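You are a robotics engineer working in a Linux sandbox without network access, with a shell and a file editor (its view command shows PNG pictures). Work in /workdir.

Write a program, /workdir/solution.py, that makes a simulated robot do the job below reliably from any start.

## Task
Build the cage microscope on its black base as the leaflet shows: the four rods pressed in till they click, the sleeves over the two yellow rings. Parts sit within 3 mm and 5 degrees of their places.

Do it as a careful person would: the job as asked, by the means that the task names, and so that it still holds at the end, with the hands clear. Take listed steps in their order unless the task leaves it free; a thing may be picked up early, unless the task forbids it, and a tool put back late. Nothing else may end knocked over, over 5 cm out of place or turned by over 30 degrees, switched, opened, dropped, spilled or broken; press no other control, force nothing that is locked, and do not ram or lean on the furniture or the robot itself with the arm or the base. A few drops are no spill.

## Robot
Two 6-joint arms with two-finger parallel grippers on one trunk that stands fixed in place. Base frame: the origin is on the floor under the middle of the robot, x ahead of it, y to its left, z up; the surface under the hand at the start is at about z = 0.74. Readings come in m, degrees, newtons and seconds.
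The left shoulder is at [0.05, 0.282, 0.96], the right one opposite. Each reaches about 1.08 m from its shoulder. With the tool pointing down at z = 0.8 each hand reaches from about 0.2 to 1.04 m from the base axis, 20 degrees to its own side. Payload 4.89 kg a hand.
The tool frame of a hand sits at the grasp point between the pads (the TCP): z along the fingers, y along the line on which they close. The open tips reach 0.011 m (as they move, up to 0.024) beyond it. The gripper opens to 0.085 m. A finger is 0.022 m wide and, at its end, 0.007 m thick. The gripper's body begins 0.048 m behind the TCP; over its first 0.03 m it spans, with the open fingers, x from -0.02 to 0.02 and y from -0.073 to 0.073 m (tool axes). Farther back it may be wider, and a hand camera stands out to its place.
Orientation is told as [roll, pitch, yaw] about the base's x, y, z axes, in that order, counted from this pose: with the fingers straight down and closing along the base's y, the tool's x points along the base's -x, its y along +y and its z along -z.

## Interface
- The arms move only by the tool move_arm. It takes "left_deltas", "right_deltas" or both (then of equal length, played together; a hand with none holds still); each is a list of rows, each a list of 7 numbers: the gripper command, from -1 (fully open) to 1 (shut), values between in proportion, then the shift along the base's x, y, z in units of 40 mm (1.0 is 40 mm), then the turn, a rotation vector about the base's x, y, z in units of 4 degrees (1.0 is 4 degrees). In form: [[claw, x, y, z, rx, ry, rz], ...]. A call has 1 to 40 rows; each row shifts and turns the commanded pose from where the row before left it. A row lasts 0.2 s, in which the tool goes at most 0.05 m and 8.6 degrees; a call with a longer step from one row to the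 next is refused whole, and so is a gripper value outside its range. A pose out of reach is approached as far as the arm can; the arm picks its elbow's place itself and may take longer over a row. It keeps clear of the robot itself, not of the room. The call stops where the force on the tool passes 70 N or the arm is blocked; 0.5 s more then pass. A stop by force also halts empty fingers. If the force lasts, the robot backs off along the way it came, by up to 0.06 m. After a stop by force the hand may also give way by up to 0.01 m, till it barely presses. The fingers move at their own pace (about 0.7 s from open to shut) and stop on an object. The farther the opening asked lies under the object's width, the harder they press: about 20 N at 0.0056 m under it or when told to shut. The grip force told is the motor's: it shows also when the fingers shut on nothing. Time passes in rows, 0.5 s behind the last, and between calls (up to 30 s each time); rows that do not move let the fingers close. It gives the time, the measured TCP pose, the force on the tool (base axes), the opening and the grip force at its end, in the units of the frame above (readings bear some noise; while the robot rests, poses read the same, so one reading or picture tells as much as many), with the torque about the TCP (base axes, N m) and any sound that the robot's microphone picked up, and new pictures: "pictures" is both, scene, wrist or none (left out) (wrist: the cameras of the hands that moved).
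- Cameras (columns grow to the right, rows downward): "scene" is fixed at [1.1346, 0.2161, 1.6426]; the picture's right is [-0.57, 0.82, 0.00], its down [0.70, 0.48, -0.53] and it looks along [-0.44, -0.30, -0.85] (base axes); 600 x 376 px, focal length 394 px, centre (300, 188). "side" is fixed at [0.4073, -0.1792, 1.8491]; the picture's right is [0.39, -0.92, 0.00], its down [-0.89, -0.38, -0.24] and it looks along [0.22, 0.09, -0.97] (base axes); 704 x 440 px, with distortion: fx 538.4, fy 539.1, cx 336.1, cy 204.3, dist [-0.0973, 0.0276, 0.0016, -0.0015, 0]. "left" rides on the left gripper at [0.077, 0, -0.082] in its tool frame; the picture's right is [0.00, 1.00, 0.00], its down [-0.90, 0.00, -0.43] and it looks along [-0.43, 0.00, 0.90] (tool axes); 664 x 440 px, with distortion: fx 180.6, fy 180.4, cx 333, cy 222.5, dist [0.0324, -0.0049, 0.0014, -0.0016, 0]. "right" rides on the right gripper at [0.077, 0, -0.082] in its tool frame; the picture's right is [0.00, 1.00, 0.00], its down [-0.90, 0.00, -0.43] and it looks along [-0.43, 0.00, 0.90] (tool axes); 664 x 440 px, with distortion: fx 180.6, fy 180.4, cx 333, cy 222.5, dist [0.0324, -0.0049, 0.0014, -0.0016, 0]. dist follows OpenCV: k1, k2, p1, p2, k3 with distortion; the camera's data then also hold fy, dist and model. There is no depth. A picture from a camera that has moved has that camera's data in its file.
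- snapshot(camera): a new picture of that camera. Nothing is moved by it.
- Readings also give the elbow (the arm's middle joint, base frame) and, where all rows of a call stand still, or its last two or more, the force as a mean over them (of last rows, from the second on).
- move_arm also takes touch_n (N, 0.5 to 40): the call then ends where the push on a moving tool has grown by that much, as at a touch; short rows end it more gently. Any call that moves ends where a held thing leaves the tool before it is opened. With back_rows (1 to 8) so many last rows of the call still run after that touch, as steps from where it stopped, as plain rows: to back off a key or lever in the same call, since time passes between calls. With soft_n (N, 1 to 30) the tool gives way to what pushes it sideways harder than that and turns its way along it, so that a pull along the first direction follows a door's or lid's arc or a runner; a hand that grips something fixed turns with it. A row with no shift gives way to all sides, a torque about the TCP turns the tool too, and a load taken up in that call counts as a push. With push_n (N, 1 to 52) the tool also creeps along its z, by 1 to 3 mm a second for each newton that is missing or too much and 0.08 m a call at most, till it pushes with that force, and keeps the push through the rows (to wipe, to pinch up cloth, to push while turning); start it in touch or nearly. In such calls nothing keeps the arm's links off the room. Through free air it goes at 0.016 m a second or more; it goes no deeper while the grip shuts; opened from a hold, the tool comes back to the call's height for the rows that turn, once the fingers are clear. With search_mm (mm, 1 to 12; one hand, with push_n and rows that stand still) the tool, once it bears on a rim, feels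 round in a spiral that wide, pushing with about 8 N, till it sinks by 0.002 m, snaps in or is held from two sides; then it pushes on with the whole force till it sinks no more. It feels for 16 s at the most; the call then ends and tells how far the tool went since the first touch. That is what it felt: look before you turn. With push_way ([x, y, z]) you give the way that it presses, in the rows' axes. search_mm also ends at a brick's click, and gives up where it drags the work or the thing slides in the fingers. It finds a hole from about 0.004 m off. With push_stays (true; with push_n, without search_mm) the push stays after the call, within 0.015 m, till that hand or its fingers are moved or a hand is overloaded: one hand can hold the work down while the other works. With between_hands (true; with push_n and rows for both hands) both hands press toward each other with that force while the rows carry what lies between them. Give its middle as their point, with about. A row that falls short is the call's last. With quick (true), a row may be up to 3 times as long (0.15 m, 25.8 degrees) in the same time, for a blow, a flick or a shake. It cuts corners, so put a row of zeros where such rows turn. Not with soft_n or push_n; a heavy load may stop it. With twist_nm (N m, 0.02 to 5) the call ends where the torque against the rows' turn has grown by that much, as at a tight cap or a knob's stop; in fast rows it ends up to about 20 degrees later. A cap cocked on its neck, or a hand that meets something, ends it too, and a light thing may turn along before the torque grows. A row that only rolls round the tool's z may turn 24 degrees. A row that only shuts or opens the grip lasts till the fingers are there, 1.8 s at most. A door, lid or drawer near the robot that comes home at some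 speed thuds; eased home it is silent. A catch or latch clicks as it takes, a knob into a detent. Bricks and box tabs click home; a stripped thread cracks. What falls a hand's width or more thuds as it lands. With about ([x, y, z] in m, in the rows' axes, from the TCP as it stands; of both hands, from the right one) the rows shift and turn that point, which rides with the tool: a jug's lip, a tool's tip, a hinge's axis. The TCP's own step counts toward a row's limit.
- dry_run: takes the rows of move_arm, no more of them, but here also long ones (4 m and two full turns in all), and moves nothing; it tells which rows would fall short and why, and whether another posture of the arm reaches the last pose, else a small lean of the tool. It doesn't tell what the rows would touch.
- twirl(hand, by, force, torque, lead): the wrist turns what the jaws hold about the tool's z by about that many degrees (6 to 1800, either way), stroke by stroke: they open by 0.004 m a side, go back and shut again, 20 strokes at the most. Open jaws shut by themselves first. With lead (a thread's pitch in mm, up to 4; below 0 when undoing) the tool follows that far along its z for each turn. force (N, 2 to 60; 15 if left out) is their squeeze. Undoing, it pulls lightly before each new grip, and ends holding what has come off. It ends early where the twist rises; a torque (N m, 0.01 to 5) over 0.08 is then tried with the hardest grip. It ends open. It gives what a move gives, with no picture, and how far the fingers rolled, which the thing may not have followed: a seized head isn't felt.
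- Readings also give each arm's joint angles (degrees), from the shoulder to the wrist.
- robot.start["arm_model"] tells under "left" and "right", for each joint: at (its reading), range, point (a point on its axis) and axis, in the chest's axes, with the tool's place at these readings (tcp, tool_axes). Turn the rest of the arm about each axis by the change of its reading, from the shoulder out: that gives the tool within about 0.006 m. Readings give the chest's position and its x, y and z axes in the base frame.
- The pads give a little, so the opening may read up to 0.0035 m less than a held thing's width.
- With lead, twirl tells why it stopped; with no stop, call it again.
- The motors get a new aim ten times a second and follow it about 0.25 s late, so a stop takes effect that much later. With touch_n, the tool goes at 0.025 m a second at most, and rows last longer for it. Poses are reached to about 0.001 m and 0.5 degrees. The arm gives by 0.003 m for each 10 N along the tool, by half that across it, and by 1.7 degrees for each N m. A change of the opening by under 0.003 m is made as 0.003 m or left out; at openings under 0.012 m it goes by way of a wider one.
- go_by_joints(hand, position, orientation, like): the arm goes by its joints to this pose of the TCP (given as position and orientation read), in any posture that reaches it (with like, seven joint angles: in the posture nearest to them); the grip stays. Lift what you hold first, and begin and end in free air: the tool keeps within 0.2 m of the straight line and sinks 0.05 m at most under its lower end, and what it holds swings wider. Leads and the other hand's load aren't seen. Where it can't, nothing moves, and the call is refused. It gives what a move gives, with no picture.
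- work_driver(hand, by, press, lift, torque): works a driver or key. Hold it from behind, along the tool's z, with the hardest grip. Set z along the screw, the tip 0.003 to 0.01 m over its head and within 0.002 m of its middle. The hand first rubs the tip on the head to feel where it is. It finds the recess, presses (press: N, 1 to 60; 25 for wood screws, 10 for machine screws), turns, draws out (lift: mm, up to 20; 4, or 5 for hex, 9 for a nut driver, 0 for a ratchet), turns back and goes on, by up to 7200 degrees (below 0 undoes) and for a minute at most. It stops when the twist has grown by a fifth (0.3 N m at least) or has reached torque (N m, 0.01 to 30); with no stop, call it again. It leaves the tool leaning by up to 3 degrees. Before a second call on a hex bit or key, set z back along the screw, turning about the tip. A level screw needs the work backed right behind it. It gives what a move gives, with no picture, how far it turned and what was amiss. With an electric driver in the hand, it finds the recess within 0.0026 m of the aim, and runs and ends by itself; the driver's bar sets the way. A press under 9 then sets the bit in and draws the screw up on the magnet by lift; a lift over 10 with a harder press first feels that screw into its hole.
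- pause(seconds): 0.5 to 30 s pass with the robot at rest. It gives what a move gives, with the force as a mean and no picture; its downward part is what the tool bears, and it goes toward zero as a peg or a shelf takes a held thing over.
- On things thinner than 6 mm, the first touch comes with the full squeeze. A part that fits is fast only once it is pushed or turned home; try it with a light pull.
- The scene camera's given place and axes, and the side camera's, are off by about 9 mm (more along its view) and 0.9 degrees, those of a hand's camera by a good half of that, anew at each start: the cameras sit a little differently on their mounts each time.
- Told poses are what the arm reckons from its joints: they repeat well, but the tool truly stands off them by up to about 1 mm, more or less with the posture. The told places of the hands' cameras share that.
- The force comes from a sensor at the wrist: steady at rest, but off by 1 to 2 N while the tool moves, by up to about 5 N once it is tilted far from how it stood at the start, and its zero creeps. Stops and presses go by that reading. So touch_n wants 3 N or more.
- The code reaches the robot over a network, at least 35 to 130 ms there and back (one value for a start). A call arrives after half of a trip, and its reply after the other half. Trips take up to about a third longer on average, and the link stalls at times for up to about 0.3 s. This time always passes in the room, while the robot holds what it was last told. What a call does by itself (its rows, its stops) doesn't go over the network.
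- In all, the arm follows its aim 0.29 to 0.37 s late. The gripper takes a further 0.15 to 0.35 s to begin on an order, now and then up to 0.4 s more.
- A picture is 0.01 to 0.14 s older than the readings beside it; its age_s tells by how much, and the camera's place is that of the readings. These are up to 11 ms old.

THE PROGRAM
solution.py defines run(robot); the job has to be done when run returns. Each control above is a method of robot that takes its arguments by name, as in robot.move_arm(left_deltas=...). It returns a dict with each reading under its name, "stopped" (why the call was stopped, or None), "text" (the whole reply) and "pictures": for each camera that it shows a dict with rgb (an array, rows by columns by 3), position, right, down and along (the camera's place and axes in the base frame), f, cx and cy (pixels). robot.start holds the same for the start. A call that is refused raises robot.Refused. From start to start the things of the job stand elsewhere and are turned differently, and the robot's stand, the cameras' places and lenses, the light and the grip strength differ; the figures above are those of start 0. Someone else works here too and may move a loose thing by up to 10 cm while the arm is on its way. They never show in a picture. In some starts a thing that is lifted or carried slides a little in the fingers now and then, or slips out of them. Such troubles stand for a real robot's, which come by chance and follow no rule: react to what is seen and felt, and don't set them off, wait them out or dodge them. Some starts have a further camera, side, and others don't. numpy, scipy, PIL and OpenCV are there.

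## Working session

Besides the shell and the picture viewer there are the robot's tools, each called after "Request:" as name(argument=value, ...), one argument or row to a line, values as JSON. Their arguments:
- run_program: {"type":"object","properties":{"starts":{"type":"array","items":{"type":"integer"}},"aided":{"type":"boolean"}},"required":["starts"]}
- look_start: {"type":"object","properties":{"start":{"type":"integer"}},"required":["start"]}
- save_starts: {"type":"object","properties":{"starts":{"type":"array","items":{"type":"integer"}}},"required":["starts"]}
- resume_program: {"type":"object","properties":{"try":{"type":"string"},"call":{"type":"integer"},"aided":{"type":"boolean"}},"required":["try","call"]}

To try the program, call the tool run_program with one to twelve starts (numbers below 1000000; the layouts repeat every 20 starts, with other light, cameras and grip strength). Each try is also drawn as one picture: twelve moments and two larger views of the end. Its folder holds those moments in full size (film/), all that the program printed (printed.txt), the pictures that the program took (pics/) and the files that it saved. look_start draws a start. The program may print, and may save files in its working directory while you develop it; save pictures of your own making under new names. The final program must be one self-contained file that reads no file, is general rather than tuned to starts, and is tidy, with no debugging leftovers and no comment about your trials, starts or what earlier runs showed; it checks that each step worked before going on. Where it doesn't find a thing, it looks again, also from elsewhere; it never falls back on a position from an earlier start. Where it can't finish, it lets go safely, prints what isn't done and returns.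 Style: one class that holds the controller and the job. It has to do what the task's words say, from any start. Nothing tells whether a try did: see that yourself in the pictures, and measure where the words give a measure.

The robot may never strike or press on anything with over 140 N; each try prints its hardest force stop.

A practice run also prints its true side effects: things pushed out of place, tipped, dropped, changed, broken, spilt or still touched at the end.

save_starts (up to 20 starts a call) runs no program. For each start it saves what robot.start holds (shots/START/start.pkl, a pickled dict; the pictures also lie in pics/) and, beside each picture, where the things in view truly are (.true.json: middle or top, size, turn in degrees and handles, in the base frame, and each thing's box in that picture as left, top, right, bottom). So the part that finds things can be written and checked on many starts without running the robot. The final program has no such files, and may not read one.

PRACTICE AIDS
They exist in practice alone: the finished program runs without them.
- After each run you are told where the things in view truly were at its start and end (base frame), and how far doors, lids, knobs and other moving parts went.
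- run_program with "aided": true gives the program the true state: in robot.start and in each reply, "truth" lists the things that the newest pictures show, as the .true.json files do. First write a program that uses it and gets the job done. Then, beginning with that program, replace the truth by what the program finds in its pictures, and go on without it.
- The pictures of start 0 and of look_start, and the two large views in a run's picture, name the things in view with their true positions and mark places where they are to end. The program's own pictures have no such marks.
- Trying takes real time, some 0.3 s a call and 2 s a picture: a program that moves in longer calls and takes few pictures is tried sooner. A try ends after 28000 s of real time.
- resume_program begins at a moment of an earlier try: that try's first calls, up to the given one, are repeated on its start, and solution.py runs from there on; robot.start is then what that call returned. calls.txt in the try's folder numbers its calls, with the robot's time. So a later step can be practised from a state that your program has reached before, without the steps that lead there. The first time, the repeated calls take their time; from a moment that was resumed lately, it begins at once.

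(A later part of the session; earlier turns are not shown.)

View /workdir/runs/041_start87/film.png

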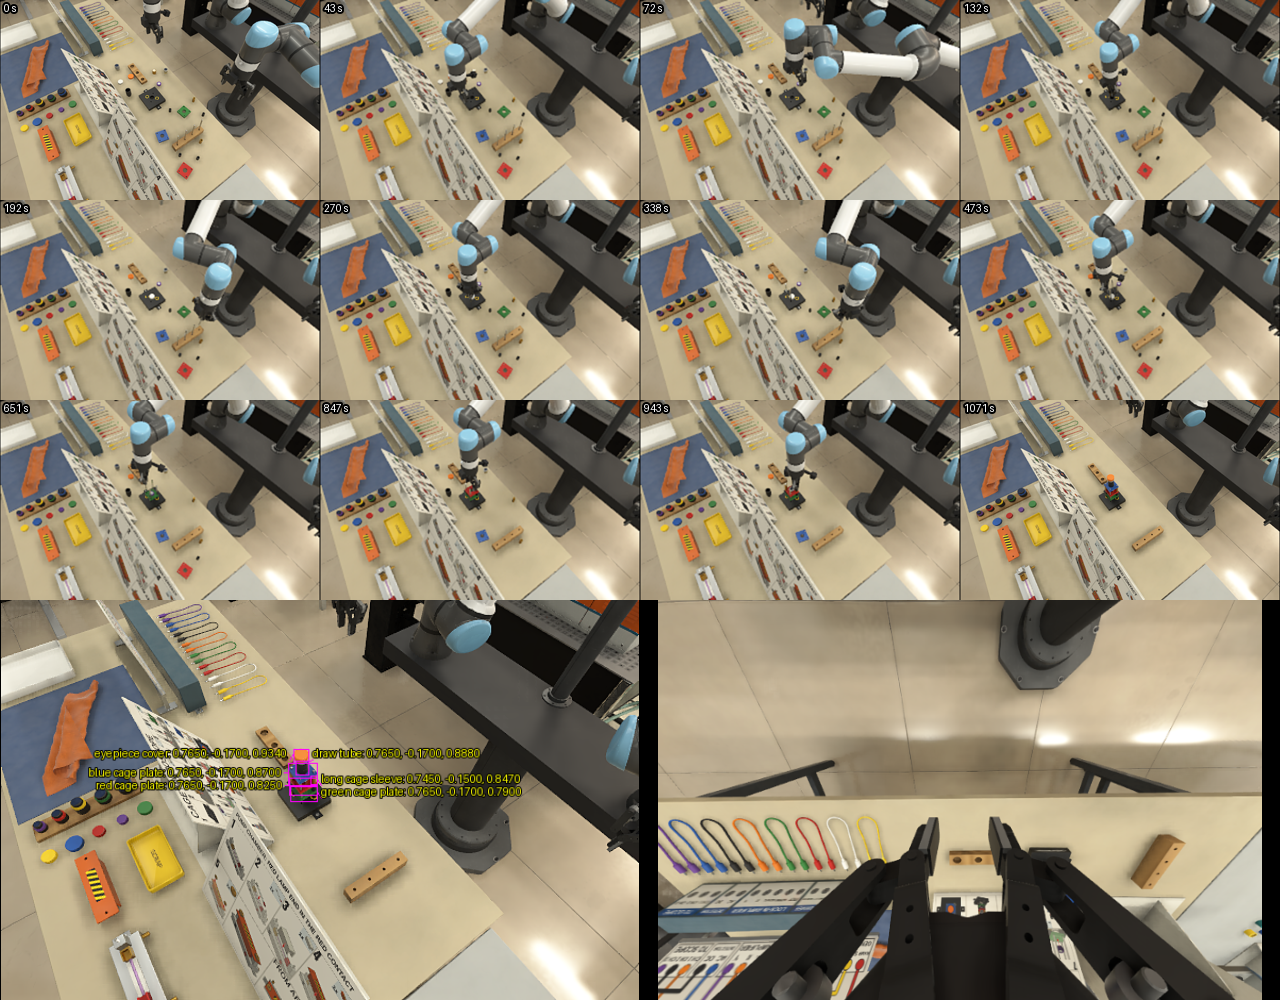

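```bash
cd /workdir && cat build.sh && wc -l dev/vis.py dev/job.py && cat dev/job.py | sed -n 1,420p
```

```text
#!/bin/bash
cd /workdir; cat dev/vis.py dev/job.py > dev/main.py
if [ "$1" = final ]; then cp dev/main.py solution.py; else cat dev/main.py dev/tail.py $1 > solution.py; fi
python3 -m py_compile solution.py
  693 dev/vis.py
  938 dev/job.py
 1631 total


# ---------------------------------------------------------------- ways to hold things

def bearings(item):
    """The thing's pose told in each way that has its y axis about level, so that fingers can close along it."""
    axes = spin(*upended(item)[3:])
    for turn, flip in product(range(0, 360, item.kind.period or 15), (0, 180) if item.kind.two_ended else (0,)):
        turned = axes @ spin(turn, 0, flip)
        if abs(turned[2, 1]) < 0.6:
            angles = Rotation.from_matrix(turned).as_euler('ZXY', degrees=True).round(3)
            if abs(angles[0]) <= 125 and (abs(angles[2]) < 135 or not item.kind.two_ended):
                yield changed(item, pose=np.r_[item.pose[:3], angles])


def rough_bearings(item):
    """The thing taken for a plain block, from every side that the fingers can span."""
    body, heading = placed(item.kind.corners, item.pose), upended(item)[3] * has_heading(item)
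    for yaw in np.arange(-120, 120, 15) + heading % 15:
        low, high = (body @ spin(yaw)).min(0), (body @ spin(yaw)).max(0)
        if high[1] - low[1] < 75:
            pose = np.r_[spin(yaw) @ (low + high) / 2, yaw, 0, 0]
            yield changed(item, kind=block(*(high - low)), pose=pose, rough=True)


def grasp(item, pitch, station=0):
    """The tool's pose, clear of the support, to take a thing by its wide end or a rod so far from its middle."""
    width, height, bite = item.kind.width, item.kind.height, item.kind.bite
    if abs(item.pose[5]) < 30:
        station = height / 2 - bite + 8
    elif item.name != 'rod':
        station = max(height / 2 - min(bite, 16) + 4, 14.5 - height / 2)
    angles = (*item.pose[3:5], pitch)
    position = item.pose[:3] + station * axis_of(item) - (tip_reach(width) - 8) * tool_axes(*angles)[:, 2]
    fingers = np.vstack([hand_blocks(gap)[:4].reshape(-1, 3) for gap in (width, width + 11)])
    support = placed(item.kind.corners, item.pose)[:, 2].min() + min(1.5, width / 15)
    sunk = max(support - position[2] - (fingers @ tool_axes(*angles)[2]).min(), 0)
    return np.r_[position + sunk * spin(*angles[:2])[:, 2], angles]


def purchase(item, pose):
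    """What length of the thing's wide end lies between the pads at this pose of the tool."""
    piece, height = item.kind.shape[0], item.kind.height
    line = placed(upright(np.arange(piece.bottom, piece.top, 0.25) - height / 2), item.pose)
    x, _, z = ((line - pose[:3]) @ tool_axes(*pose[3:])).T
    return 0.25 * np.sum((np.abs(x) < 11) & (np.abs(tip_reach(item.kind.width) - 16 - z) < 16))


def best_rest(item, lean):
    """The tilt nearest upright at which a thing held at this lean can be set down, and the tool's pitch for that."""
    for tilt, sign in product(item.kind.tilts, (1, -1)):
        pitch = (sign * tilt - lean + 180) % 360 - 180
        if abs(pitch - np.clip(pitch, *PITCHES)) < 0.5 + 0.16 * tilt:
            return sign * tilt, np.clip(pitch, *PITCHES)
    return 180, 0


def grips(item):
    """The ways to take a thing, each with the trouble it makes. Rough ones only serve to get it out of a tight spot."""
    if not item.loose:  # a plate on the rods, which only leave its edge free
        return [Record(held=held, pose=advanced(grasp(held, PITCHES[1]), 12), gap=63, trouble=0, ready=False)
                for held in bearings(item)]
    pitches, ways = (0, -20, 20, 35, *PITCHES), []
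    for held, pitch, station in product(bearings(item), pitches, (-35, -55, -15, 10) if item.name == 'rod' else (0,)):
        pose, (_, roll, tilt) = grasp(held, pitch, station), held.pose[3:]
        if item.name != 'rod':
            regrasps = (tilt != 0 or pitch != 0) + round(abs(best_rest(item, tilt - pitch)[0]) / 90)
        elif abs(tilt - pitch) < 30 if abs(tilt) < 30 else 42 < abs(tilt - pitch) < 138:
            regrasps = int((roll, tilt, pitch) != (0, 90, 0) or station > -35)
        else:
            continue
        trouble = 100 * max(4 - purchase(held, pose), 0) + 130 * regrasps + 2 * abs(roll) + 40 * (station == -55)
        ways.append(Record(held=held, pose=pose, gap=round(held.kind.width + 11), trouble=trouble, ready=not regrasps))
    extra = min(way.trouble for way in ways) + 220
    for held, pitch, shift in product(rough_bearings(item), pitches, (0, -7, 7)):
        pose = advanced(grasp(held, pitch), shift)
        askew = abs((held.pose[3] - upended(item)[3] + 45) % 90 - 45) * has_heading(item)
        trouble = extra + 3 * (askew + abs(shift))
        ways.append(Record(held=held, pose=pose, gap=round(held.kind.width + 6), trouble=trouble, ready=False))
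    return ways


# ---------------------------------------------------------------- the robot and its job

class MicroscopeBuilder:
    """Drives the two arms and builds the microscope. A step that goes wrong raises RuntimeError and is tried again."""

    def __init__(self, robot):
        self.robot, self.state = robot, robot.start
        self.troubles = RuntimeError, LookupError, robot.Refused
        self.shoulder = {hand: np.add(self.state['arm_model'][hand]['point'][0], self.state['chest position']) * 1e3
                         for hand in PARKED}
        self.gap = {hand: 85 for hand in PARKED}
        self.mount = {hand: np.zeros(6) for hand in PARKED}
        self.base = {hand: pose_at((680, -80), DECK) for hand in PARKED}
        self.aim, self.trim, self.hue = {}, {}, {}
        self.things, self.doubts, self.tried = [], [], []
        self.held, self.clicked = None, False
        self.todo = list(STEPS)
        self.hand = 'right'
        for hand in PARKED:
            self.adopt_pose(hand)

    # ------------------------------------------------------------ readings and plain moves

    def tool(self, hand=None):
        hand = hand or self.hand
        turn = Rotation.from_euler('xyz', self.state[hand + '_orientation'], degrees=True).as_matrix()
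        return np.array(self.state[hand + '_position']) * 1e3, turn * [-1, 1, -1]

    def force(self):
        return np.array(self.state.get(self.hand + '_mean force', self.state[self.hand + '_ft_force']))

    def opening(self):
        return self.state[self.hand + '_finger_gap'] * 1e3

    def here(self, z=None):
        pose = self.aim[self.hand].copy()
        pose[2] = pose[2] if z is None else z
        return pose

    def adopt_pose(self, hand):
        """Takes the measured pose as the aim."""
        position, axes = self.tool(hand)
        self.aim[hand] = np.r_[position, Rotation.from_matrix(axes * [-1, 1, -1]).as_euler('ZXY', degrees=True)]
        self.trim[hand] = np.zeros(6)

    def play(self, rows, **options):
        """Sends rows of shifts and turns to the working hand. True if they ended at a touch that was asked for."""
        claw = 1 - 2 * self.gap[self.hand] / 85
        rows = [[claw, *map(float, row / [40, 40, 40, 4, 4, 4])] for row in rows]
        self.state = self.robot.move_arm(**{self.hand + '_deltas': rows}, pictures='none', **options)
        why, text = self.state['stopped'], self.state['text']
        self.clicked |= any(line.startswith('heard') and 'snap' in line for line in text.splitlines())
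        if why and 'as much as was asked' in why:
            return True
        if why or 'out of reach' in text or 'would meet' in text:
            self.adopt_pose(self.hand)
            raise RuntimeError(why or 'the arm fell short of its aim')
        return False

    def move(self, *path, step=30, rest=1, touch=None):
        """Goes through the poses in rows of step mm at most. With touch (N), stops at a touch and returns True."""
        hand, rows = self.hand, []
        for start, goal in zip((self.here(), *path), path):
            count = int(max(1, np.ceil(np.linalg.norm((goal - start)[:3]) / step - 1e-6),
                            np.ceil(np.linalg.norm((goal - start)[3:]) / 7)))
            poses = np.linspace(start, goal, count + 1)
            rows += [np.r_[(b - a)[:3], turn_between(tool_axes(*a[3:]), tool_axes(*b[3:]))]
                     for a, b in zip(poses, poses[1:])]
        rows[0], self.trim[hand] = rows[0] + self.trim[hand], np.zeros(6)
        rows += [np.zeros(6)] * (0 if touch else rest)
        self.aim[hand] = np.array(goal, float)
        for first in range(0, len(rows), 40):
            if self.play(rows[first:first + 40], **({'touch_n': touch} if touch else {})):
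                way = unit((goal - start)[:3])
                self.aim[hand][:3] += way * ((self.tool()[0] - goal[:3]) @ way)
                return True
        if np.linalg.norm(self.force()) < 1.8:
            position, axes = self.tool()
            error = np.r_[goal[:3] - position, turn_between(axes, tool_axes(*goal[3:]))]
            scatter = np.repeat([0.5, 0.25], 3)
            self.trim[hand] = np.clip(error - 0.7 * np.clip(error, -scatter, scatter), -1.5, 1.5)
        return False

    def rise(self, by, **options):
        return self.move(self.here() + by * UP, **options)

    def grip(self, gap):
        """Sets the opening; 0 shuts the fingers on what is between them."""
        gap = round(min(gap, 85))
        if gap != self.gap[self.hand]:
            self.gap[self.hand] = gap
            self.play([np.zeros(6)] * 2)

    def look(self):
        hand = self.hand
        picture = self.robot.snapshot(camera=hand)['pictures'][hand]
        view = make_view(picture, self.mount[hand], self.tool(), self.opening(), self.base[hand], self.hue.get(hand))
        self.hue.setdefault(hand, view.hue)
        return view

    # ------------------------------------------------------------ the room, and ways through it

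    def beyond_reach(self, hand, pose):
        """How much too far from the shoulder a pose is."""
        wrist = pose[:3] - 242 * tool_axes(*pose[3:])[:, 2] - self.shoulder[hand]
        reach = np.sqrt(max(813 ** 2 - wrist[2] ** 2, 0)) + 100 - 1.2 * np.hypot(*pose[4:])
        return np.linalg.norm(wrist[:2]) - np.hypot(reach, 134)

    def strain(self, hand, pose):
        """How far a pose is out of a hand's range: too far from its shoulder, or too near the parked other hand."""
        return max(self.beyond_reach(hand, pose), 250 - apart(pose, PARKED[OTHER[hand]]))

    def within_reach(self, pose):
        outward = unit(pose[:2] - self.shoulder[self.hand][:2])
        return np.r_[pose[:2] - outward * max(self.beyond_reach(self.hand, pose), 0), pose[2:]]

    def lift(self, by):
        self.move(self.within_reach(self.here() + by * UP), step=12)

    def heights(self, margin, without=None):
        return height_map([item for item in self.things if item is not without], self.base['right'], margin)

    @staticmethod
    def depth(points, pose, height_at, floor=TABLE):
        """How far points of the tool frame would stick into things at this pose; below 0 they are clear."""
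        points = pose[:3] + points @ tool_axes(*pose[3:]).T
        return (np.maximum(height_at(points), floor) - points[:, 2]).max()

    def travel(self, goal):
        """Goes to the goal, or as near above it as is clear. What is held is carried low over the table."""
        start, height_at, hand = self.here(), self.heights(10), hand_points(round(self.opening()))

        def lowest(pose):
            if not self.held:
                return pose[2] + self.depth(hand, pose, height_at, LOOSE_TOP) + 12
            leeway = 45 if self.held.item.name == 'rod' else 12
            sunk = max(self.depth(hand, pose, height_at) + 12, self.depth(self.load(), pose, height_at) + leeway)
            return pose[2] + sunk

        path = np.linspace(start, goal, int(max(apart(start, goal) / 22, np.abs(goal - start)[3:].max() / 6)) + 2)
        needed = np.array([lowest(pose) for pose in path])
        z = np.max([needed, np.r_[needed[1:], 0], np.r_[0, needed[:-1]]], axis=0)
        z = np.maximum(z, min(start[2], goal[2]) if self.held else path[:, 2])
        path[:, 2] = np.minimum(np.maximum.accumulate(z), np.maximum.accumulate(z[::-1])[::-1])
        path = [self.within_reach(pose) for pose in [*path, pose_at(goal, max(goal[2], needed[-1]), *goal[3:])]]
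        self.move(*(path if path[0][2] > start[2] else path[1:]), step=25 if self.held else 35)

    def use(self, hand):
        """Makes this the working hand, with the other one out of its way."""
        for other, place in PARKED.items():
            if other != hand and np.abs(self.aim[other] - place).max() > 5:
                self.hand = other
                self.travel(np.array(place, float))
        self.hand = hand

    def use_for(self, point):
        """Makes a hand that has this point well within its reach the working hand, and opens it wide."""
        self.use(min(PARKED, key=lambda hand: max(self.strain(hand, pose_at(point, 900)), -70) + (hand != self.hand)))
        self.grip(85)

    def look_from(self, xy, z, yaw=0):
        """A view with the camera at this place, or as near as the arm gets."""
        self.travel(np.r_[np.r_[xy, z] - tool_axes(yaw) @ [77, 0, -82], yaw, 0, 0])
        return self.look()

    # ------------------------------------------------------------ finding things

    def take_up_base(self):
        """Begins the list of things with the base, between the places where the two arms have it."""
        base = (self.base['left'] + self.base['right']) / 2
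        self.things = [changed(resting('base', base, TABLE, base[3]), loose=False)]

    def locate_base(self):
        self.use('right')
        for xy in ((600, -70), (520, -70), (600, -220), (600, 80)):
            self.move(self.here(1000), pose_at(xy, 1000, pitch=-15))
            base, match = find_base(self.look())
            if match > 0.6:
                self.base = {hand: base for hand in PARKED}
                return self.take_up_base()
        raise RuntimeError('the base is nowhere to be seen')

    def survey(self, hand, spots):
        """Views from above of this hand's half of the bay."""
        self.use(hand)
        self.grip(85)
        side = 1 if hand == 'left' else -1
        return [self.look_from(self.base[hand][:2] + [x, side * y], 1012) for x, y in spots]

    def calibrate_hand(self, hand):
        """Learns from the rings how the camera sits and where this arm has the base. Returns its survey."""
        views = self.survey(hand, SURVEYS[0])
        close, middle = [], self.base[hand][:2]
        self.move(self.within_reach(pose_at(middle, self.here()[2])))
        for turn in (0, 20, -20):
            for back, z, yaw in ((0, 820, -90), (0, 820, 0), (0, 820, 90), (77, 850, 90), (77, 850, 0), (77, 850, -90)):
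                self.travel(advanced(pose_at(middle, z, yaw + turn), back))
                close.append(self.look())
            mount, base, misfit = calibrate(close + views, self.base[hand])
            if misfit < 0.4:
                self.mount[hand], self.base[hand] = mount, base
                self.move(self.within_reach(self.here(930)))
                return [mounted(view, mount) for view in views]
        raise RuntimeError(f'the {hand} camera does not make out the yellow rings')

    def loose(self, name):
        return [item for item in self.things if item.name == name and item.loose]

    def lacking(self, name):
        wanted = 1 if name in ('rack', 'stand') else sum(step.name == name for step in self.todo)
        return max(wanted - len(self.loose(name)), 0)

    def discard(self, item):
        self.things = [other for other in self.things if other is not item]

    def ruled_out(self, item):
        """Whether such a thing is known at this place already, or has too often failed to be there."""
        spent = [(other, 1) for other in self.loose(item.name)] + self.doubts
        return sum(doubt for other, doubt in spent
                   if other.name == item.name and np.linalg.norm((item.pose - other.pose)[:3]) < 20) >= 1

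    def supports(self):
        return [item for item in self.things if item.name in ('base', 'rack', 'stand') or 'plate' in item.name]

    def uncluttered(self, views, sought=None, above=0):
        """The views less the known things over some height, but for the one sought and those that others can lie on."""
        spared = [sought, *self.supports()]
        clutter = bodies_of([item for item in self.things if not any(item is other for other in spared)])
        return [masked(view, [body for body in clutter if body[:, 2].max() > above]) for view in views]

    def ground(self):
        grid = level_grid(*(BAY + self.base['right'][:2]), 2.5, TABLE)
        grid[..., 2] = height_map(self.supports(), self.base['right'], 0)(grid)
        return grid

    def plausible(self, found):
        """The things found that score fairly and have their cores clear of the leaflet, the base and the rack."""
        height_at = height_map([item for item in self.things if item.name in ('base', 'rack')], self.base['right'], 0)
        cores = [placed(0.5 * item.kind.corners, item.pose) for item in found]
        return [item for item, core in zip(found, cores) if item.score > 0.25 and (height_at(core) < core[:, 2]).all()
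                and item.pose[0] < self.base['right'][0] + BAY[1, 0] - 16]

    def find_standing(self, views, names, least):
        """Takes up the lacking things of these kinds that plainly stand on the table."""
        views, ground = self.uncluttered(views), self.ground()
        found = [item for name in names if self.lacking(name) for item in sightings(views, name, ground, fallen=False)]
        for item in sorted(found, key=lambda item: -item.score):
            if item.score > least and self.lacking(item.name) and self.heights(2)(item.pose) <= TABLE:
                self.things.append(item)

    def find_standing_rods(self, views, least):
        holes = [(spot_on(rack.pose, place), RACK_FLOOR) for rack in self.loose('rack') for place in RACK_HOLES]
        holes += [(spot_on(self.base['right'], step.place), step.seat) for step in self.todo[:1] if step.name == 'rod']
        for rod in (resting('rod', *hole) for hole in holes):
            near = nearest_views(views, rod.pose)
            if self.lacking('rod') and len(near) > 1 and not self.ruled_out(rod):
                if fit(near, rod, ridge_score, (3, 3, 0), rounds=2).score > least:
                    self.things.append(rod)

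    def find_fallen(self, views, name):
        """Looks closely at the likeliest places for a lacking thing that may rest anywhere and anyhow."""
        views, ground = self.uncluttered(views), self.ground()
        hunches = fallen_rods(views, ground) if name == 'rod' else sightings(views, name, ground, fallen=True)
        hunches = sorted(self.plausible(hunches), key=lambda item: -item.score)
        for _ in range(3):
            hunches = [item for item in hunches if not self.ruled_out(item)]
            if hunches and self.lacking(name):
                self.inspect(hunches[0])

    def look_round(self, hunch):
        """Close views of a hunch from three sides."""
        self.things.append(hunch)
        try:
            self.use_for(hunch.pose)
            views = []
            for yaw in (-80, 0, 80):
                self.travel(pose_at(hunch.pose, hunch.pose[2] + 60, yaw))
                views.append(self.look())
            return views
        finally:
            self.discard(hunch)

    def inspect(self, hunch):
        """Takes up what close views show at a hunch. A place that shows nothing is not looked at again."""
        views = self.uncluttered(self.look_round(hunch))
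        floors = np.unique(height_map(self.supports(), self.base['right'], 0)(hunch.pose[:2] + circle(12)).round())
        found = [item for item in self.plausible(identify(views, hunch, floors)) if item.evidence > 10]
        self.things += found[:1]
        if not found:
            self.doubts.append((hunch, 1))

    def take_stock(self, views):
        """Strikes the things that the views show to be gone from their places, and seeks all that are lacking."""
        for item in [item for item in self.things if item.loose and not socketed(item)]:
            near = nearest_views(self.uncluttered(views, item), item.pose)
            if len(near) > 1 and slide(near, item, presence(item), 3, 2).score < 0.5 * item.score:
                self.discard(item)
        if self.lacking('rack'):
            self.things = [item for item in self.things if not (item.loose and socketed(item))]
        self.find_standing(views, ('rack', 'stand'), 0.5)
        self.find_standing_rods(views, 0.5)
        for name in PARTS:
            if self.lacking(name):
                self.find_fallen(views, name)

    def search(self, name, point=None):
        """Looks round a point, then all over the bay and again from elsewhere, till no such thing is lacking."""
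        if point is not None:
            self.use_for(point)
            self.take_stock([self.look_from(point[:2] + offset, 985) for offset in ((-70, -70), (-70, 70), (30, 0))])
        for spots in SURVEYS:
            if self.lacking(name):
                self.take_stock(self.survey('left', spots) + self.survey('right', spots))

    def find(self, name):
        """A loose thing of this kind: one that has fallen first, else the nearest to the base."""
        if not self.loose(name):
            self.doubts = []
        for _ in range(3):
            if not self.loose(name):
                self.search(name)
        if not self.loose(name):
            raise LookupError(f'no {name} is to be seen')
        goal = self.shoulder['right'] if name == 'rod' else self.base['right']
        return min(self.loose(name), key=lambda item: (stands(item), apart(item.pose, goal)))

    # ------------------------------------------------------------ taking things

    def held_axis(self):
        """The way that the held thing's top points, in the tool frame."""
        return tool_axes(0).T @ spin(0, 0, self.held.lean)[:, 2]

    def load(self):
        """Points of the held thing, in the tool frame."""
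        sought = self.held.item.kind
        points = np.vstack([sought.corners + [0, 0, sought.height / 2], upright(np.arange(0, sought.height, 8))])
        return self.held.foot + points @ spin(0, 0, self.held.lean).T @ tool_axes(0)
```

```bash
cd /workdir && sed -n 420,700p dev/job.py
```

```text
    def foot(self):
        position, axes = self.tool()
        return position + axes @ self.held.foot

    def pose_with_foot_at(self, xy, z, yaw, tilt=0):
        angles = yaw, 0, (tilt - self.held.lean + 180) % 360 - 180
        axes = self.tool()[1] if np.abs(self.here()[3:] - angles).max() < 0.01 else tool_axes(*angles)
        return np.r_[np.r_[xy[:2], z] - axes @ self.held.foot, angles]

    def entry(self, hand, step):
        """The upright tool's pose with a step's part just over the place where it enters."""
        sought = KINDS[step.name]
        yaw = self.base[hand][3] + 45 * np.sign(step.place[0] * step.place[1])
        z = step.rim + 35 + sought.height - sought.bite + tip_reach(sought.width)
        return pose_at(spot_on(self.base[hand], step.place), z, yaw)

    def reaches(self, hand, step):
        return self.beyond_reach(hand, self.entry(hand, step)) < (-10 if step.name == 'rod' else 0)

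    def plan_grasp(self, item, step):
        """The hand and the grip that leave most room and make least trouble."""
        plans = []
        for way, (hand, side) in product(grips(item), (('left', 1), ('right', -1))):
            beyond = max(self.strain(hand, way.pose + 35 * UP), 0)
            across = max((self.base[hand][1] - way.pose[1]) * side, 0)
            handed_on = way.ready and not self.reaches(OTHER[hand] if item.name == 'rod' else hand, step)
            failures = sum(np.abs(way.pose - former).max() < 20 for former in self.tried)
            cost = way.trouble + 300 * beyond + 250 * failures + 100 * handed_on + 5 * (hand != self.hand)
            plans.append((cost + across / 10 + abs(way.pose[3]) / 10 + abs(way.pose[5]) / 2, hand, way))
        maps = [(self.heights(margin, item), weight) for margin, weight in ((0, 600), (2, 200), (4, 60), (8, 30))]
        maps.append((height_map([other for other in self.things if not movable(other)], self.base['right'], 0), 2000))
        best = np.inf, None, None
        for cost, hand, way in sorted(plans, key=lambda plan: plan[0]):
            for height_at, weight in maps:
                if cost < best[0]:
                    cost += weight * np.clip(self.depth(hand_points(way.gap), way.pose, height_at) / 2, 0, 1)
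            best = min(best, (cost, hand, way), key=lambda plan: plan[0])
        return best[1:]

    def close_on(self, item, pitch):
        """Shuts the fingers on a thing and notes how it sits in them."""
        position, axes = self.tool()
        self.grip(0)
        if item.rough and self.opening() > 4:
            item.kind.width = self.opening()
        if abs(self.opening() - item.kind.width) > 1.2:
            self.doubts.append((item, 1 if socketed(item) else 0.5))
            raise RuntimeError(f'the fingers missed the {item.name}')
        foot = item.pose[:3] - axis_of(item) * item.kind.height / 2
        foot = (foot - position) @ axes * [1, 0, 1]
        self.held = Record(item=item, foot=foot, lean=item.pose[5] - pitch, unsure=False)

    def holds(self):
        return self.held and abs(self.opening() - self.held.item.kind.width) < 2

    def check_hold(self):
        if not self.holds():
            raise RuntimeError(f'the {self.held.item.name} has left the fingers')

    def make_room(self, item, step):
        """Moves the loose parts aside that lie on a thing, or that even the best grip on it would meet."""
        _, way = self.plan_grasp(item, step)

        def meets(things):
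            return self.depth(hand_points(way.gap), way.pose, height_map(things, self.base['right'], 0)) > 1

        for other in [other for other in self.things if movable(other) and other is not item]:
            on_top = apart(other.pose, item.pose) < item.kind.width / 2 and other.pose[2] > item.pose[2]
            if on_top or meets([other]) and not meets([]):
                self.pick(other, step)
                self.set_down()

    def confirm(self, item, pose):
        """The thing's exact pose as seen with the tool at this pose, or None if it does not show where it was."""
        self.travel(pose)
        views = [self.look()]
        seen = slide(views, item, presence(item), 7, 3)
        if seen.score < 0.4 * item.score or np.linalg.norm(np.cross((seen.pose - item.pose)[:3], axis_of(item))) > 5:
            return None
        return refine(views, seen).pose

    def pick(self, item, step):
        """Takes a thing from where it rests, going by a close view of it. True if it needs no other grip after."""
        hand, way = self.plan_grasp(item, step)
        self.use(hand)
        self.grip(way.gap)
        self.tried.append(way.pose)
        seen = self.confirm(item, way.pose + 35 * UP)
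        if seen is None:  # a finger may hide it
            seen = self.confirm(item, pose_at(item.pose, item.pose[2] + 60, way.pose[3] - np.copysign(45, way.pose[3])))
            if seen is not None:
                self.travel(way.pose + 35 * UP)
        self.discard(item)
        if seen is None:
            self.tried.pop()
            self.doubts.append((item, 0.5))
            raise RuntimeError(f'the {item.name} is not where it was')
        for pose in (way.pose, way.held.pose):
            pose[:3] = seen[:3] + spin(seen[3] - item.pose[3]) @ (pose - item.pose)[:3]
            pose[3] += seen[3] - item.pose[3]
        away = np.r_[spin(*way.pose[3:5])[:, 2], 0, 0, 0]
        if self.move(way.pose + 25 * away, step=5, touch=6) or self.move(way.pose, step=5, touch=5):
            if self.here()[2] > way.pose[2] + 2:
                raise RuntimeError(f'something is in the way to the {item.name}')
            self.rise(0.7)
        if item.name == 'rod':  # so thin a thing is only caught with the tips right down on its support
            self.rise(-4, step=1, touch=3)
        self.close_on(way.held, way.pose[5])
        self.tried.pop()
        self.move(self.here() + 20 * away, step=10)
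        self.check_hold()
        return way.ready and apart(item.pose, self.base[hand]) > 30  # one from a fit may have lain cocked

    def grip_rod(self, rod, yaw):
        """Comes down over a standing rod, the tool leaning as the rod does, and shuts the fingers on it."""
        pose = grasp(thing('rod', np.r_[rod.pose[:3], yaw, rod.pose[4:]]), rod.pose[5])
        self.move(pose_at(pose, self.here()[2], *pose[3:]))
        if self.move(pose, step=5, touch=5):
            raise RuntimeError('something is in the way to the rod')
        self.close_on(rod, rod.pose[5])

    def draw_rod(self, rod, hand):
        """Draws a rod from the rack, and feels sideways whether it has come clear."""
        self.use(hand)
        self.grip(24)
        views = []
        for yaw in (70, 0):
            self.travel(pose_at(rod.pose, ROD_TOP + 36, yaw))
            views.append(self.look())
        rack = self.find('rack')
        seen = slide(views, rack, colour_score, 5, 2)
        if seen.score < 0.4 * rack.score:
            raise RuntimeError('the rack is not where it was')
        rack.pose = refine(views, seen).pose
        hole = min((spot_on(rack.pose, place) for place in RACK_HOLES), key=lambda xy: apart(xy, rod.pose))
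        top = fit(views, resting('rod', hole, RACK_FLOOR), edge_score, (6, 6, 0), rounds=4, steps=15, above=ROD_TOP - 8)
        lean = (top.pose[0] - hole[0]) / (ROD_TOP - RACK_TOP + 10)
        self.discard(rod)
        self.grip_rod(thing('rod', pose_at(hole + [47 * lean, 0], rod.pose[2], pitch=np.degrees(lean))), 0)
        self.rise(70, step=12)
        self.check_hold()
        over = self.here()
        if self.move(over - [0, 10, 0, 0, 0, 0], step=5, touch=4):
            self.move(over)
            self.rise(-70, step=3, touch=4)
            self.leave_rod(hole, RACK_FLOOR)
            raise RuntimeError('the rod has slid back into the rack')

    def hand_over(self):
        """Turns a rod that is held across the fingers upright and gives its top to the other hand."""
        giver, yaw = self.hand, -30 if self.hand == 'left' else 30
        self.travel(pose_at(HANDOVER, 900, yaw))
        self.move(pose_at(HANDOVER, HANDOVER[2], yaw), pose_at(HANDOVER, HANDOVER[2], yaw, 0, -90), rest=2)
        self.check_hold()
        held, rod = self.held, resting('rod', self.foot(), self.foot()[2])
        self.hand, self.held, above = OTHER[giver], None, rod.pose[2] + 105
        try:
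            self.grip(24)
            self.move(self.here(above), pose_at(rod.pose, above))
            self.grip_rod(rod, 0)
        except RuntimeError:
            self.grip(24)
            self.move(self.here(above), pose_at(PARKED[self.hand], above))
            self.hand, self.held = giver, held
            raise
        self.hand, self.held.unsure = giver, True
        try:
            self.grip(24)
            self.move(advanced(self.here(), -50), np.array(PARKED[giver], float))
        finally:
            self.hand = OTHER[giver]
        self.check_hold()

    # ------------------------------------------------------------ setting things down

    def release(self, item, loose=True):
        """Lets go of the held thing, which then rests as given."""
        held, self.held = self.held.item, None
        self.things.append(changed(item, score=min(held.score, 0.7), loose=loose))
        self.grip(max(held.kind.width + 5, 14))

    def lower_to(self, z, press=5):
        """Lowers the held thing till its foot is at this height or meets something. True at a touch."""
        if self.foot()[2] - z > 14 and self.rise(z + 10 - self.foot()[2], step=3, touch=press + 3):
            return True
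        return self.rise(z - self.foot()[2], step=1, touch=press)

    def free_spots(self):
        """Spots on the table that both hands reach, the roomiest and nearest first."""
        grid = level_grid(*(self.base['right'][:2] + [(-150, -260), (100, 260)]), 10, TABLE)
        room = cv2.distanceTransform((self.heights(4)(grid) <= TABLE).astype(np.uint8), cv2.DIST_L2, 5) * 10
        worth = np.minimum(room, 75) - apart(grid, self.here()) / 20
        return [spot for spot in grid.reshape(-1, 3)[np.argsort(-worth.ravel())][:400]
                if all(self.strain(hand, pose_at(spot, 900)) < -20 for hand in PARKED)]

    def roomiest(self, spots, poses_for):
        """The spot and yaw with room for the hand in all of poses_for(spot, yaw), and for its load in the first."""
        points, height_at = hand_points(round(self.held.item.kind.width + 11)), self.heights(6)
        best = np.inf, None, None
        for spot, yaw in product(spots, (0, 30, -30, 60, -60, 90, -90, 120, -120)):
            poses = poses_for(spot, yaw)
            cost = max(self.depth(self.load(), poses[0], height_at) - 3,
                       *(self.depth(points, pose, height_at) - 3 for pose in poses),
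                       *(self.strain(self.hand, pose + 35 * UP) + 15 for pose in poses))
            best = min(best, (cost, spot, yaw), key=lambda choice: choice[0])
            if cost <= 0:
                break
        return best

    def set_down(self):
        """Sets the held thing on a free spot, as near upright as the wrist allows and ready to be taken again."""
        item, lean, unsure = self.held.item, self.held.lean, self.held.unsure
        if item.name == 'rod' and abs(item.pose[5]) < 30 and not item.rough:
            return self.return_rod()
        tilt, pitch = best_rest(item, lean)
        sunk = self.depth(self.load(), pose_at(MIDDLE, TABLE, pitch=pitch), lambda points: TABLE)
        middle = self.held.foot + self.held_axis() * item.kind.height / 2

        def poses_for(spot, yaw):
            first = pose_at(spot[:2] - (tool_axes(yaw, 0, pitch) @ middle)[:2], TABLE + sunk, yaw, 0, pitch)
            return first, grasp(resting(item.name, spot, TABLE, yaw, tilt), np.clip(tilt, *PITCHES))

        _, spot, yaw = self.roomiest(self.free_spots()[::3], poses_for)
        pose = poses_for(spot, yaw)[0]
        self.travel(pose + 20 * UP)
        self.check_hold()
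        if not self.move(pose + 8 * UP, step=4, touch=5):
            self.move(pose - 4 * UP, step=1, touch=3)
        self.release(resting(item.name, spot, TABLE, yaw, tilt))
        self.lift(LOOSE_TOP + 10 - TABLE)
        if item.rough or unsure:
            self.things.pop()
            self.search(item.name, spot)

    # ------------------------------------------------------------ fitting things together

    def feel(self, xy, rim, doubt=0.9):
        """Gets the held thing's foot into its fit: comes down on the rim, then hops to the likeliest spot left."""
        yaw = self.here()[3]
        for above in (12, 8):
            self.move(self.pose_with_foot_at(xy, rim + above, yaw), step=12)
        if not self.rise(-12, step=1, touch=4):
            return
        self.settle_on(rim)
        top = self.foot()[2]
        offsets = level_grid((-6, -6), (6.01, 6.01), 0.1, 0)
        odds = (1 + (((offsets @ spin(yaw))[..., :2] / (doubt, 0.5)) ** 2).sum(-1) / 3) ** -2.5
        for hop in range(int(34 * doubt)):
            odds *= 1 - 0.8 * np.exp(-(apart(offsets, self.foot()[:2] - xy) / 0.55) ** 4)
            best = offsets.reshape(-1, 3)[cv2.GaussianBlur(odds, (0, 0), 3.5).argmax(), :2]
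            over = self.pose_with_foot_at(xy + best, top + 1.5, yaw)
            detour = over + [2 * (-1) ** hop, 2 * (-1) ** (hop // 2), 0, 0, 0, 0]
            descent = [over - down * UP for down in (0, 0, 1, 2, 3, 4)]
            self.move(*[self.here(over[2])] * 2, detour, *descent, rest=2)
            self.check_hold()
            if self.foot()[2] < top - 0.7:
                self.rise(-3, step=1, rest=2)
                if self.foot()[2] < top - 3:
                    return
        raise RuntimeError(f'the {self.held.item.name} does not go in')

    def settle_on(self, z, slack=2):
        """The held thing's foot touches at this height. True if that shows it to have slid in the fingers."""
        slid = self.foot()[2] - z
        if abs(slid) > slack:
            self.held.foot -= slid * self.held_axis()
        return abs(slid) > 2

    def sight_rod(self):
        """Looks at the held rod over the bare table, and corrects where its foot is and how it leans."""
        self.travel(self.pose_with_foot_at(self.free_spots()[0], TABLE + 45, self.here()[3]))
        self.check_hold()
        ahead, axes = -spin(self.here()[3])[:, 0], self.tool()[1]
        offset = foot_offset(self.look(), self.foot(), ahead)
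        self.held.lean += np.degrees(offset / np.linalg.norm(self.held.foot - [0, 0, 12]))
        self.held.foot += offset * ahead @ axes
        self.held.unsure = True

    def enter_rod(self, hole, middle, face, yaw):
        """Puts the held rod into a hole. A touch beside the hole tells how far it stands out of the fingers."""
```

```bash
cd /workdir && sed -n 700,940p dev/job.py
```

```text
        """Puts the held rod into a hole. A touch beside the hole tells how far it stands out of the fingers."""
        beside = hole + 14 * unit(hole - middle[:2])
        self.travel(self.pose_with_foot_at(beside, face + 45, yaw))
        self.check_hold()
        self.move(self.pose_with_foot_at(beside, face + 45, yaw))
        if not self.rise(-55, step=2.5, touch=4):
            raise RuntimeError('the rod does not reach down to its hole')
        askew = self.settle_on(face, slack=0) or self.held.unsure
        self.rise(12)
        if askew:
            self.sight_rod()
            self.travel(self.pose_with_foot_at(hole, face + 45, yaw))
        self.feel(hole, face, 1.6 if askew else 0.9)

    def leave_rod(self, hole, floor, loose=True):
        self.release(resting('rod', hole, floor), loose)
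        self.move(self.here(ROD_TOP + 40), step=15)

    def return_rod(self):
        """Puts the held rod into the rack's empty hole that is nearest to the right arm."""
        rack = self.find('rack')
        holes = [spot_on(rack.pose, place) for place in RACK_HOLES]
        hole = min((xy for xy in holes if all(apart(xy, rod.pose) > 10 for rod in self.loose('rod'))),
                   key=lambda xy: apart(xy, self.shoulder['right']))
        self.enter_rod(hole, rack.pose, RACK_TOP, 0)
        self.lower_to(RACK_FLOOR - 2)
        self.leave_rod(hole, RACK_FLOOR)

    def press_rod(self, step):
        """Presses the held rod, which stands in its hole, till it clicks."""
        self.clicked = False
        self.lower_to(step.seat - 2, press=6)
        for _ in range(25):
            if self.clicked or self.force()[2] > 55:
                break
            self.rise(-3, step=1, rest=2)
        self.rise(max(self.force()[2], 0) / 2, rest=2)
        if not self.clicked and not self.rise(6, step=1, touch=4):
            raise RuntimeError('the rod has not clicked in')
        self.leave_rod(spot_on(self.base[self.hand], step.place), step.seat, loose=False)

    def fetch_rod(self, step):
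        """Gets a rod upright into a hand that reaches its hole, from the rack or from where it fell."""
        hand = 'left' if self.reaches('left', step) else 'right'
        for _ in range(6):
            rod = self.find('rod')
            if stands(rod):
                self.draw_rod(rod, hand if self.beyond_reach(hand, pose_at(rod.pose, ROD_TOP + 36)) < -12 else 'left')
            else:
                self.make_room(rod, step)
                if self.pick(rod, step):
                    self.hand_over()
            if abs(self.held.lean) < 30 and not self.held.item.rough and self.reaches(self.hand, step):
                return
            self.set_down()
        raise RuntimeError('no hand gets a rod to its hole')

    def fit_rod(self, step):
        """Puts a rod in its hole and presses it home. One that hung askew gets a straight grip for that."""
        hole = spot_on(self.base['right'], step.place)
        if not any(stands(rod) and apart(rod.pose, hole) < 5 for rod in self.loose('rod')):
            self.fetch_rod(step)
            entry = self.entry(self.hand, step)
            self.enter_rod(entry[:2], self.base[self.hand], DECK, entry[3])
            if not self.held.lean:
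                return self.press_rod(step)
            self.lower_to(step.seat - 2, press=4)
            self.leave_rod(entry[:2], step.seat)
        self.use(self.hand if self.reaches(self.hand, step) else OTHER[self.hand])
        self.grip(24)
        entry = self.entry(self.hand, step)
        self.travel(pose_at(entry, ROD_TOP + 36, entry[3]))
        self.discard(min(self.loose('rod'), key=lambda rod: apart(rod.pose, hole)))
        self.grip_rod(resting('rod', entry, step.seat), entry[3])
        self.press_rod(step)

    def fetch(self, step):
        """Gets the step's part upright into an upright hand that reaches its place."""
        for _ in range(6):
            self.make_room(self.find(step.name), step)
            if self.pick(self.find(step.name), step) and self.reaches(self.hand, step):
                return
            self.set_down()
        raise RuntimeError(f'no hand gets the {step.name} to its place')

    def lower_into(self, step):
        """Brings the held part to its place and lowers it to its seat, or as far as the rods let the hand down."""
        entry = self.entry(self.hand, step)
        xy, yaw = entry[:2], entry[3]
        self.travel(self.pose_with_foot_at(xy, step.rim + 20, yaw))
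        self.check_hold()
        lowest = step.seat - 2
        if any(item.name == 'rod' and not item.loose for item in self.things):
            links = 5 if 'plate' in step.name else 0  # round a plate, the fingers' links pass right over the rods
            lowest = max(lowest, ROD_TOP - PALM + links + 1.5 - self.held.foot[2])
        if lowest < step.rim - 4:
            self.feel(xy, step.rim)
        else:
            for above in (8, 4):
                self.move(self.pose_with_foot_at(xy, lowest + above, yaw), step=10)
        self.lower_to(lowest)
        self.check_hold()
        if self.foot()[2] > (step.seat + 4 if lowest < step.seat else lowest + 10):
            raise RuntimeError(f'the {step.name} sticks above its seat')

    def seated(self, step):
        """The step's part as it is when fitted."""
        base = self.base[self.hand]
        return changed(resting(step.name, spot_on(base, step.place), step.seat, base[3]), loose=False)

    def sees_seated(self, step):
        """Whether the step's part shows in its seat to the hand over it, from one of three sides."""
        entry, part = self.entry(self.hand, step), self.seated(step)
        for turn in (0, 25, -25):
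            if turn:
                self.travel(pose_at(entry, self.here()[2], entry[3] + turn))
            if shows_seated(self.look(), part):
                self.things.append(part)
                return True
        return False

    def fit_part(self, step):
        """Puts a part in its seat and sees that it is there."""
        self.fetch(step)
        self.lower_into(step)
        self.held = None
        self.grip(KINDS[step.name].width + 5)
        self.lift(45)
        if not self.sees_seated(step):
            raise RuntimeError(f'the {step.name} does not show in its seat')

    def take_off_plate(self, step):
        """Lifts the plate fitted last off the rods, and so the step's part that lies on it out of the cage."""
        former = STEPS[-len(self.todo) - 1]
        plate = next(item for item in self.things if item.name == former.name)
        self.pick(changed(plate, score=0.5), former)
        self.things = [item for item in self.things if item.name not in (former.name, step.name)]
        self.todo.insert(0, former)
        self.set_down()
        self.search(step.name, self.here())

    # ------------------------------------------------------------ the job

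    def tick_off(self):
        self.todo.pop(0)
        self.doubts, self.tried = [], []

    def fell_home(self, step):
        """Looks at the fit in the middle of the base for a lost part. True if it has fallen square into its seat."""
        hunch = resting(step.name, self.base[self.hand], step.rim)
        views = self.uncluttered(self.look_round(hunch), above=step.seat + hunch.kind.height)
        found, seated = identify(views, hunch, [step.seat, step.rim])[0], self.seated(step)
        if found.evidence < 8:
            return False
        home = stands(found) and np.linalg.norm((found.pose - seated.pose)[:3]) < 2.5
        self.things.append(seated if home else found)
        return home

    def recover(self, step):
        """Frees the hand after a setback, and seeks what has been lost or moved.

        A part that is lost over the base may have fallen into its seat, onto the rim of that, or into the cage.
        """
        if self.holds():
            self.held.unsure = True
            self.lift(25)
            return self.set_down()
        where, entry = self.tool()[0], self.entry(self.hand, step)
        in_place = step.name != 'rod' and apart(where, entry) < 10
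        over_middle = step.place == MIDDLE and apart(where, entry) < 45
        self.held = None
        if not self.gap[self.hand]:
            self.grip(max(self.opening(), KINDS[step.name].width) + (5 if in_place else 11))
        self.lift(45)
        if in_place and 'sleeve' in step.name and self.sees_seated(step):
            return self.tick_off()
        if over_middle and self.lacking(step.name) and self.fell_home(step):
            return self.tick_off()
        if not over_middle or self.lacking(step.name):
            self.search(step.name, where)
        if over_middle and step.name in ('cell', 'objective'):
            if all(apart(item.pose, entry) < 30 for item in self.loose(step.name)):
                self.take_off_plate(step)

    def prepare(self):
        """Finds the base, sets both cameras right by it and finds all the parts."""
        self.locate_base()
        views = self.calibrate_hand('right') + self.calibrate_hand('left')
        self.take_up_base()
        self.find_standing(views, ('rack', 'stand'), 0.5)
        self.find_standing_rods(views, 0.15)
        self.find_standing(views, [name for name in PARTS if name != 'rod'], 0.56)
        self.take_stock(views)

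    def build(self):
        """Works through the leaflet's steps, and gives up on one after twelve setbacks."""
        setbacks, upset = Counter(), False
        while self.todo:
            step, number = self.todo[0], len(self.todo)
            if setbacks[number] == 12:
                raise RuntimeError(f'the {step.name} could not be fitted')
            try:
                if upset:
                    self.recover(step)
                else:
                    (self.fit_rod if step.name == 'rod' else self.fit_part)(step)
                    self.tick_off()
                upset = False
            except RuntimeError as setback:
                print(f'Setback: {setback}.')
                setbacks[number] += 1
                upset = True

    def withdraw(self):
        """Sets down what is still held, if need be right where it is, and takes the hands clear."""
        with suppress(*self.troubles):
            if self.holds():
                self.lift(25)
                self.set_down()
        with suppress(*self.troubles):
            if self.holds():
                self.rise(TABLE - self.foot()[2], step=3, touch=4)
                self.release(self.held.item)
        with suppress(*self.troubles):
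            self.held = None
            self.use(None)

    def run(self):
        try:
            self.prepare()
            self.build()
            print('The microscope is built.')
        except self.troubles as trouble:
            print(f'Stopped: {trouble}. Not done:', ', '.join(step.name for step in self.todo))
        self.withdraw()


def run(robot):
    MicroscopeBuilder(robot).run()
```

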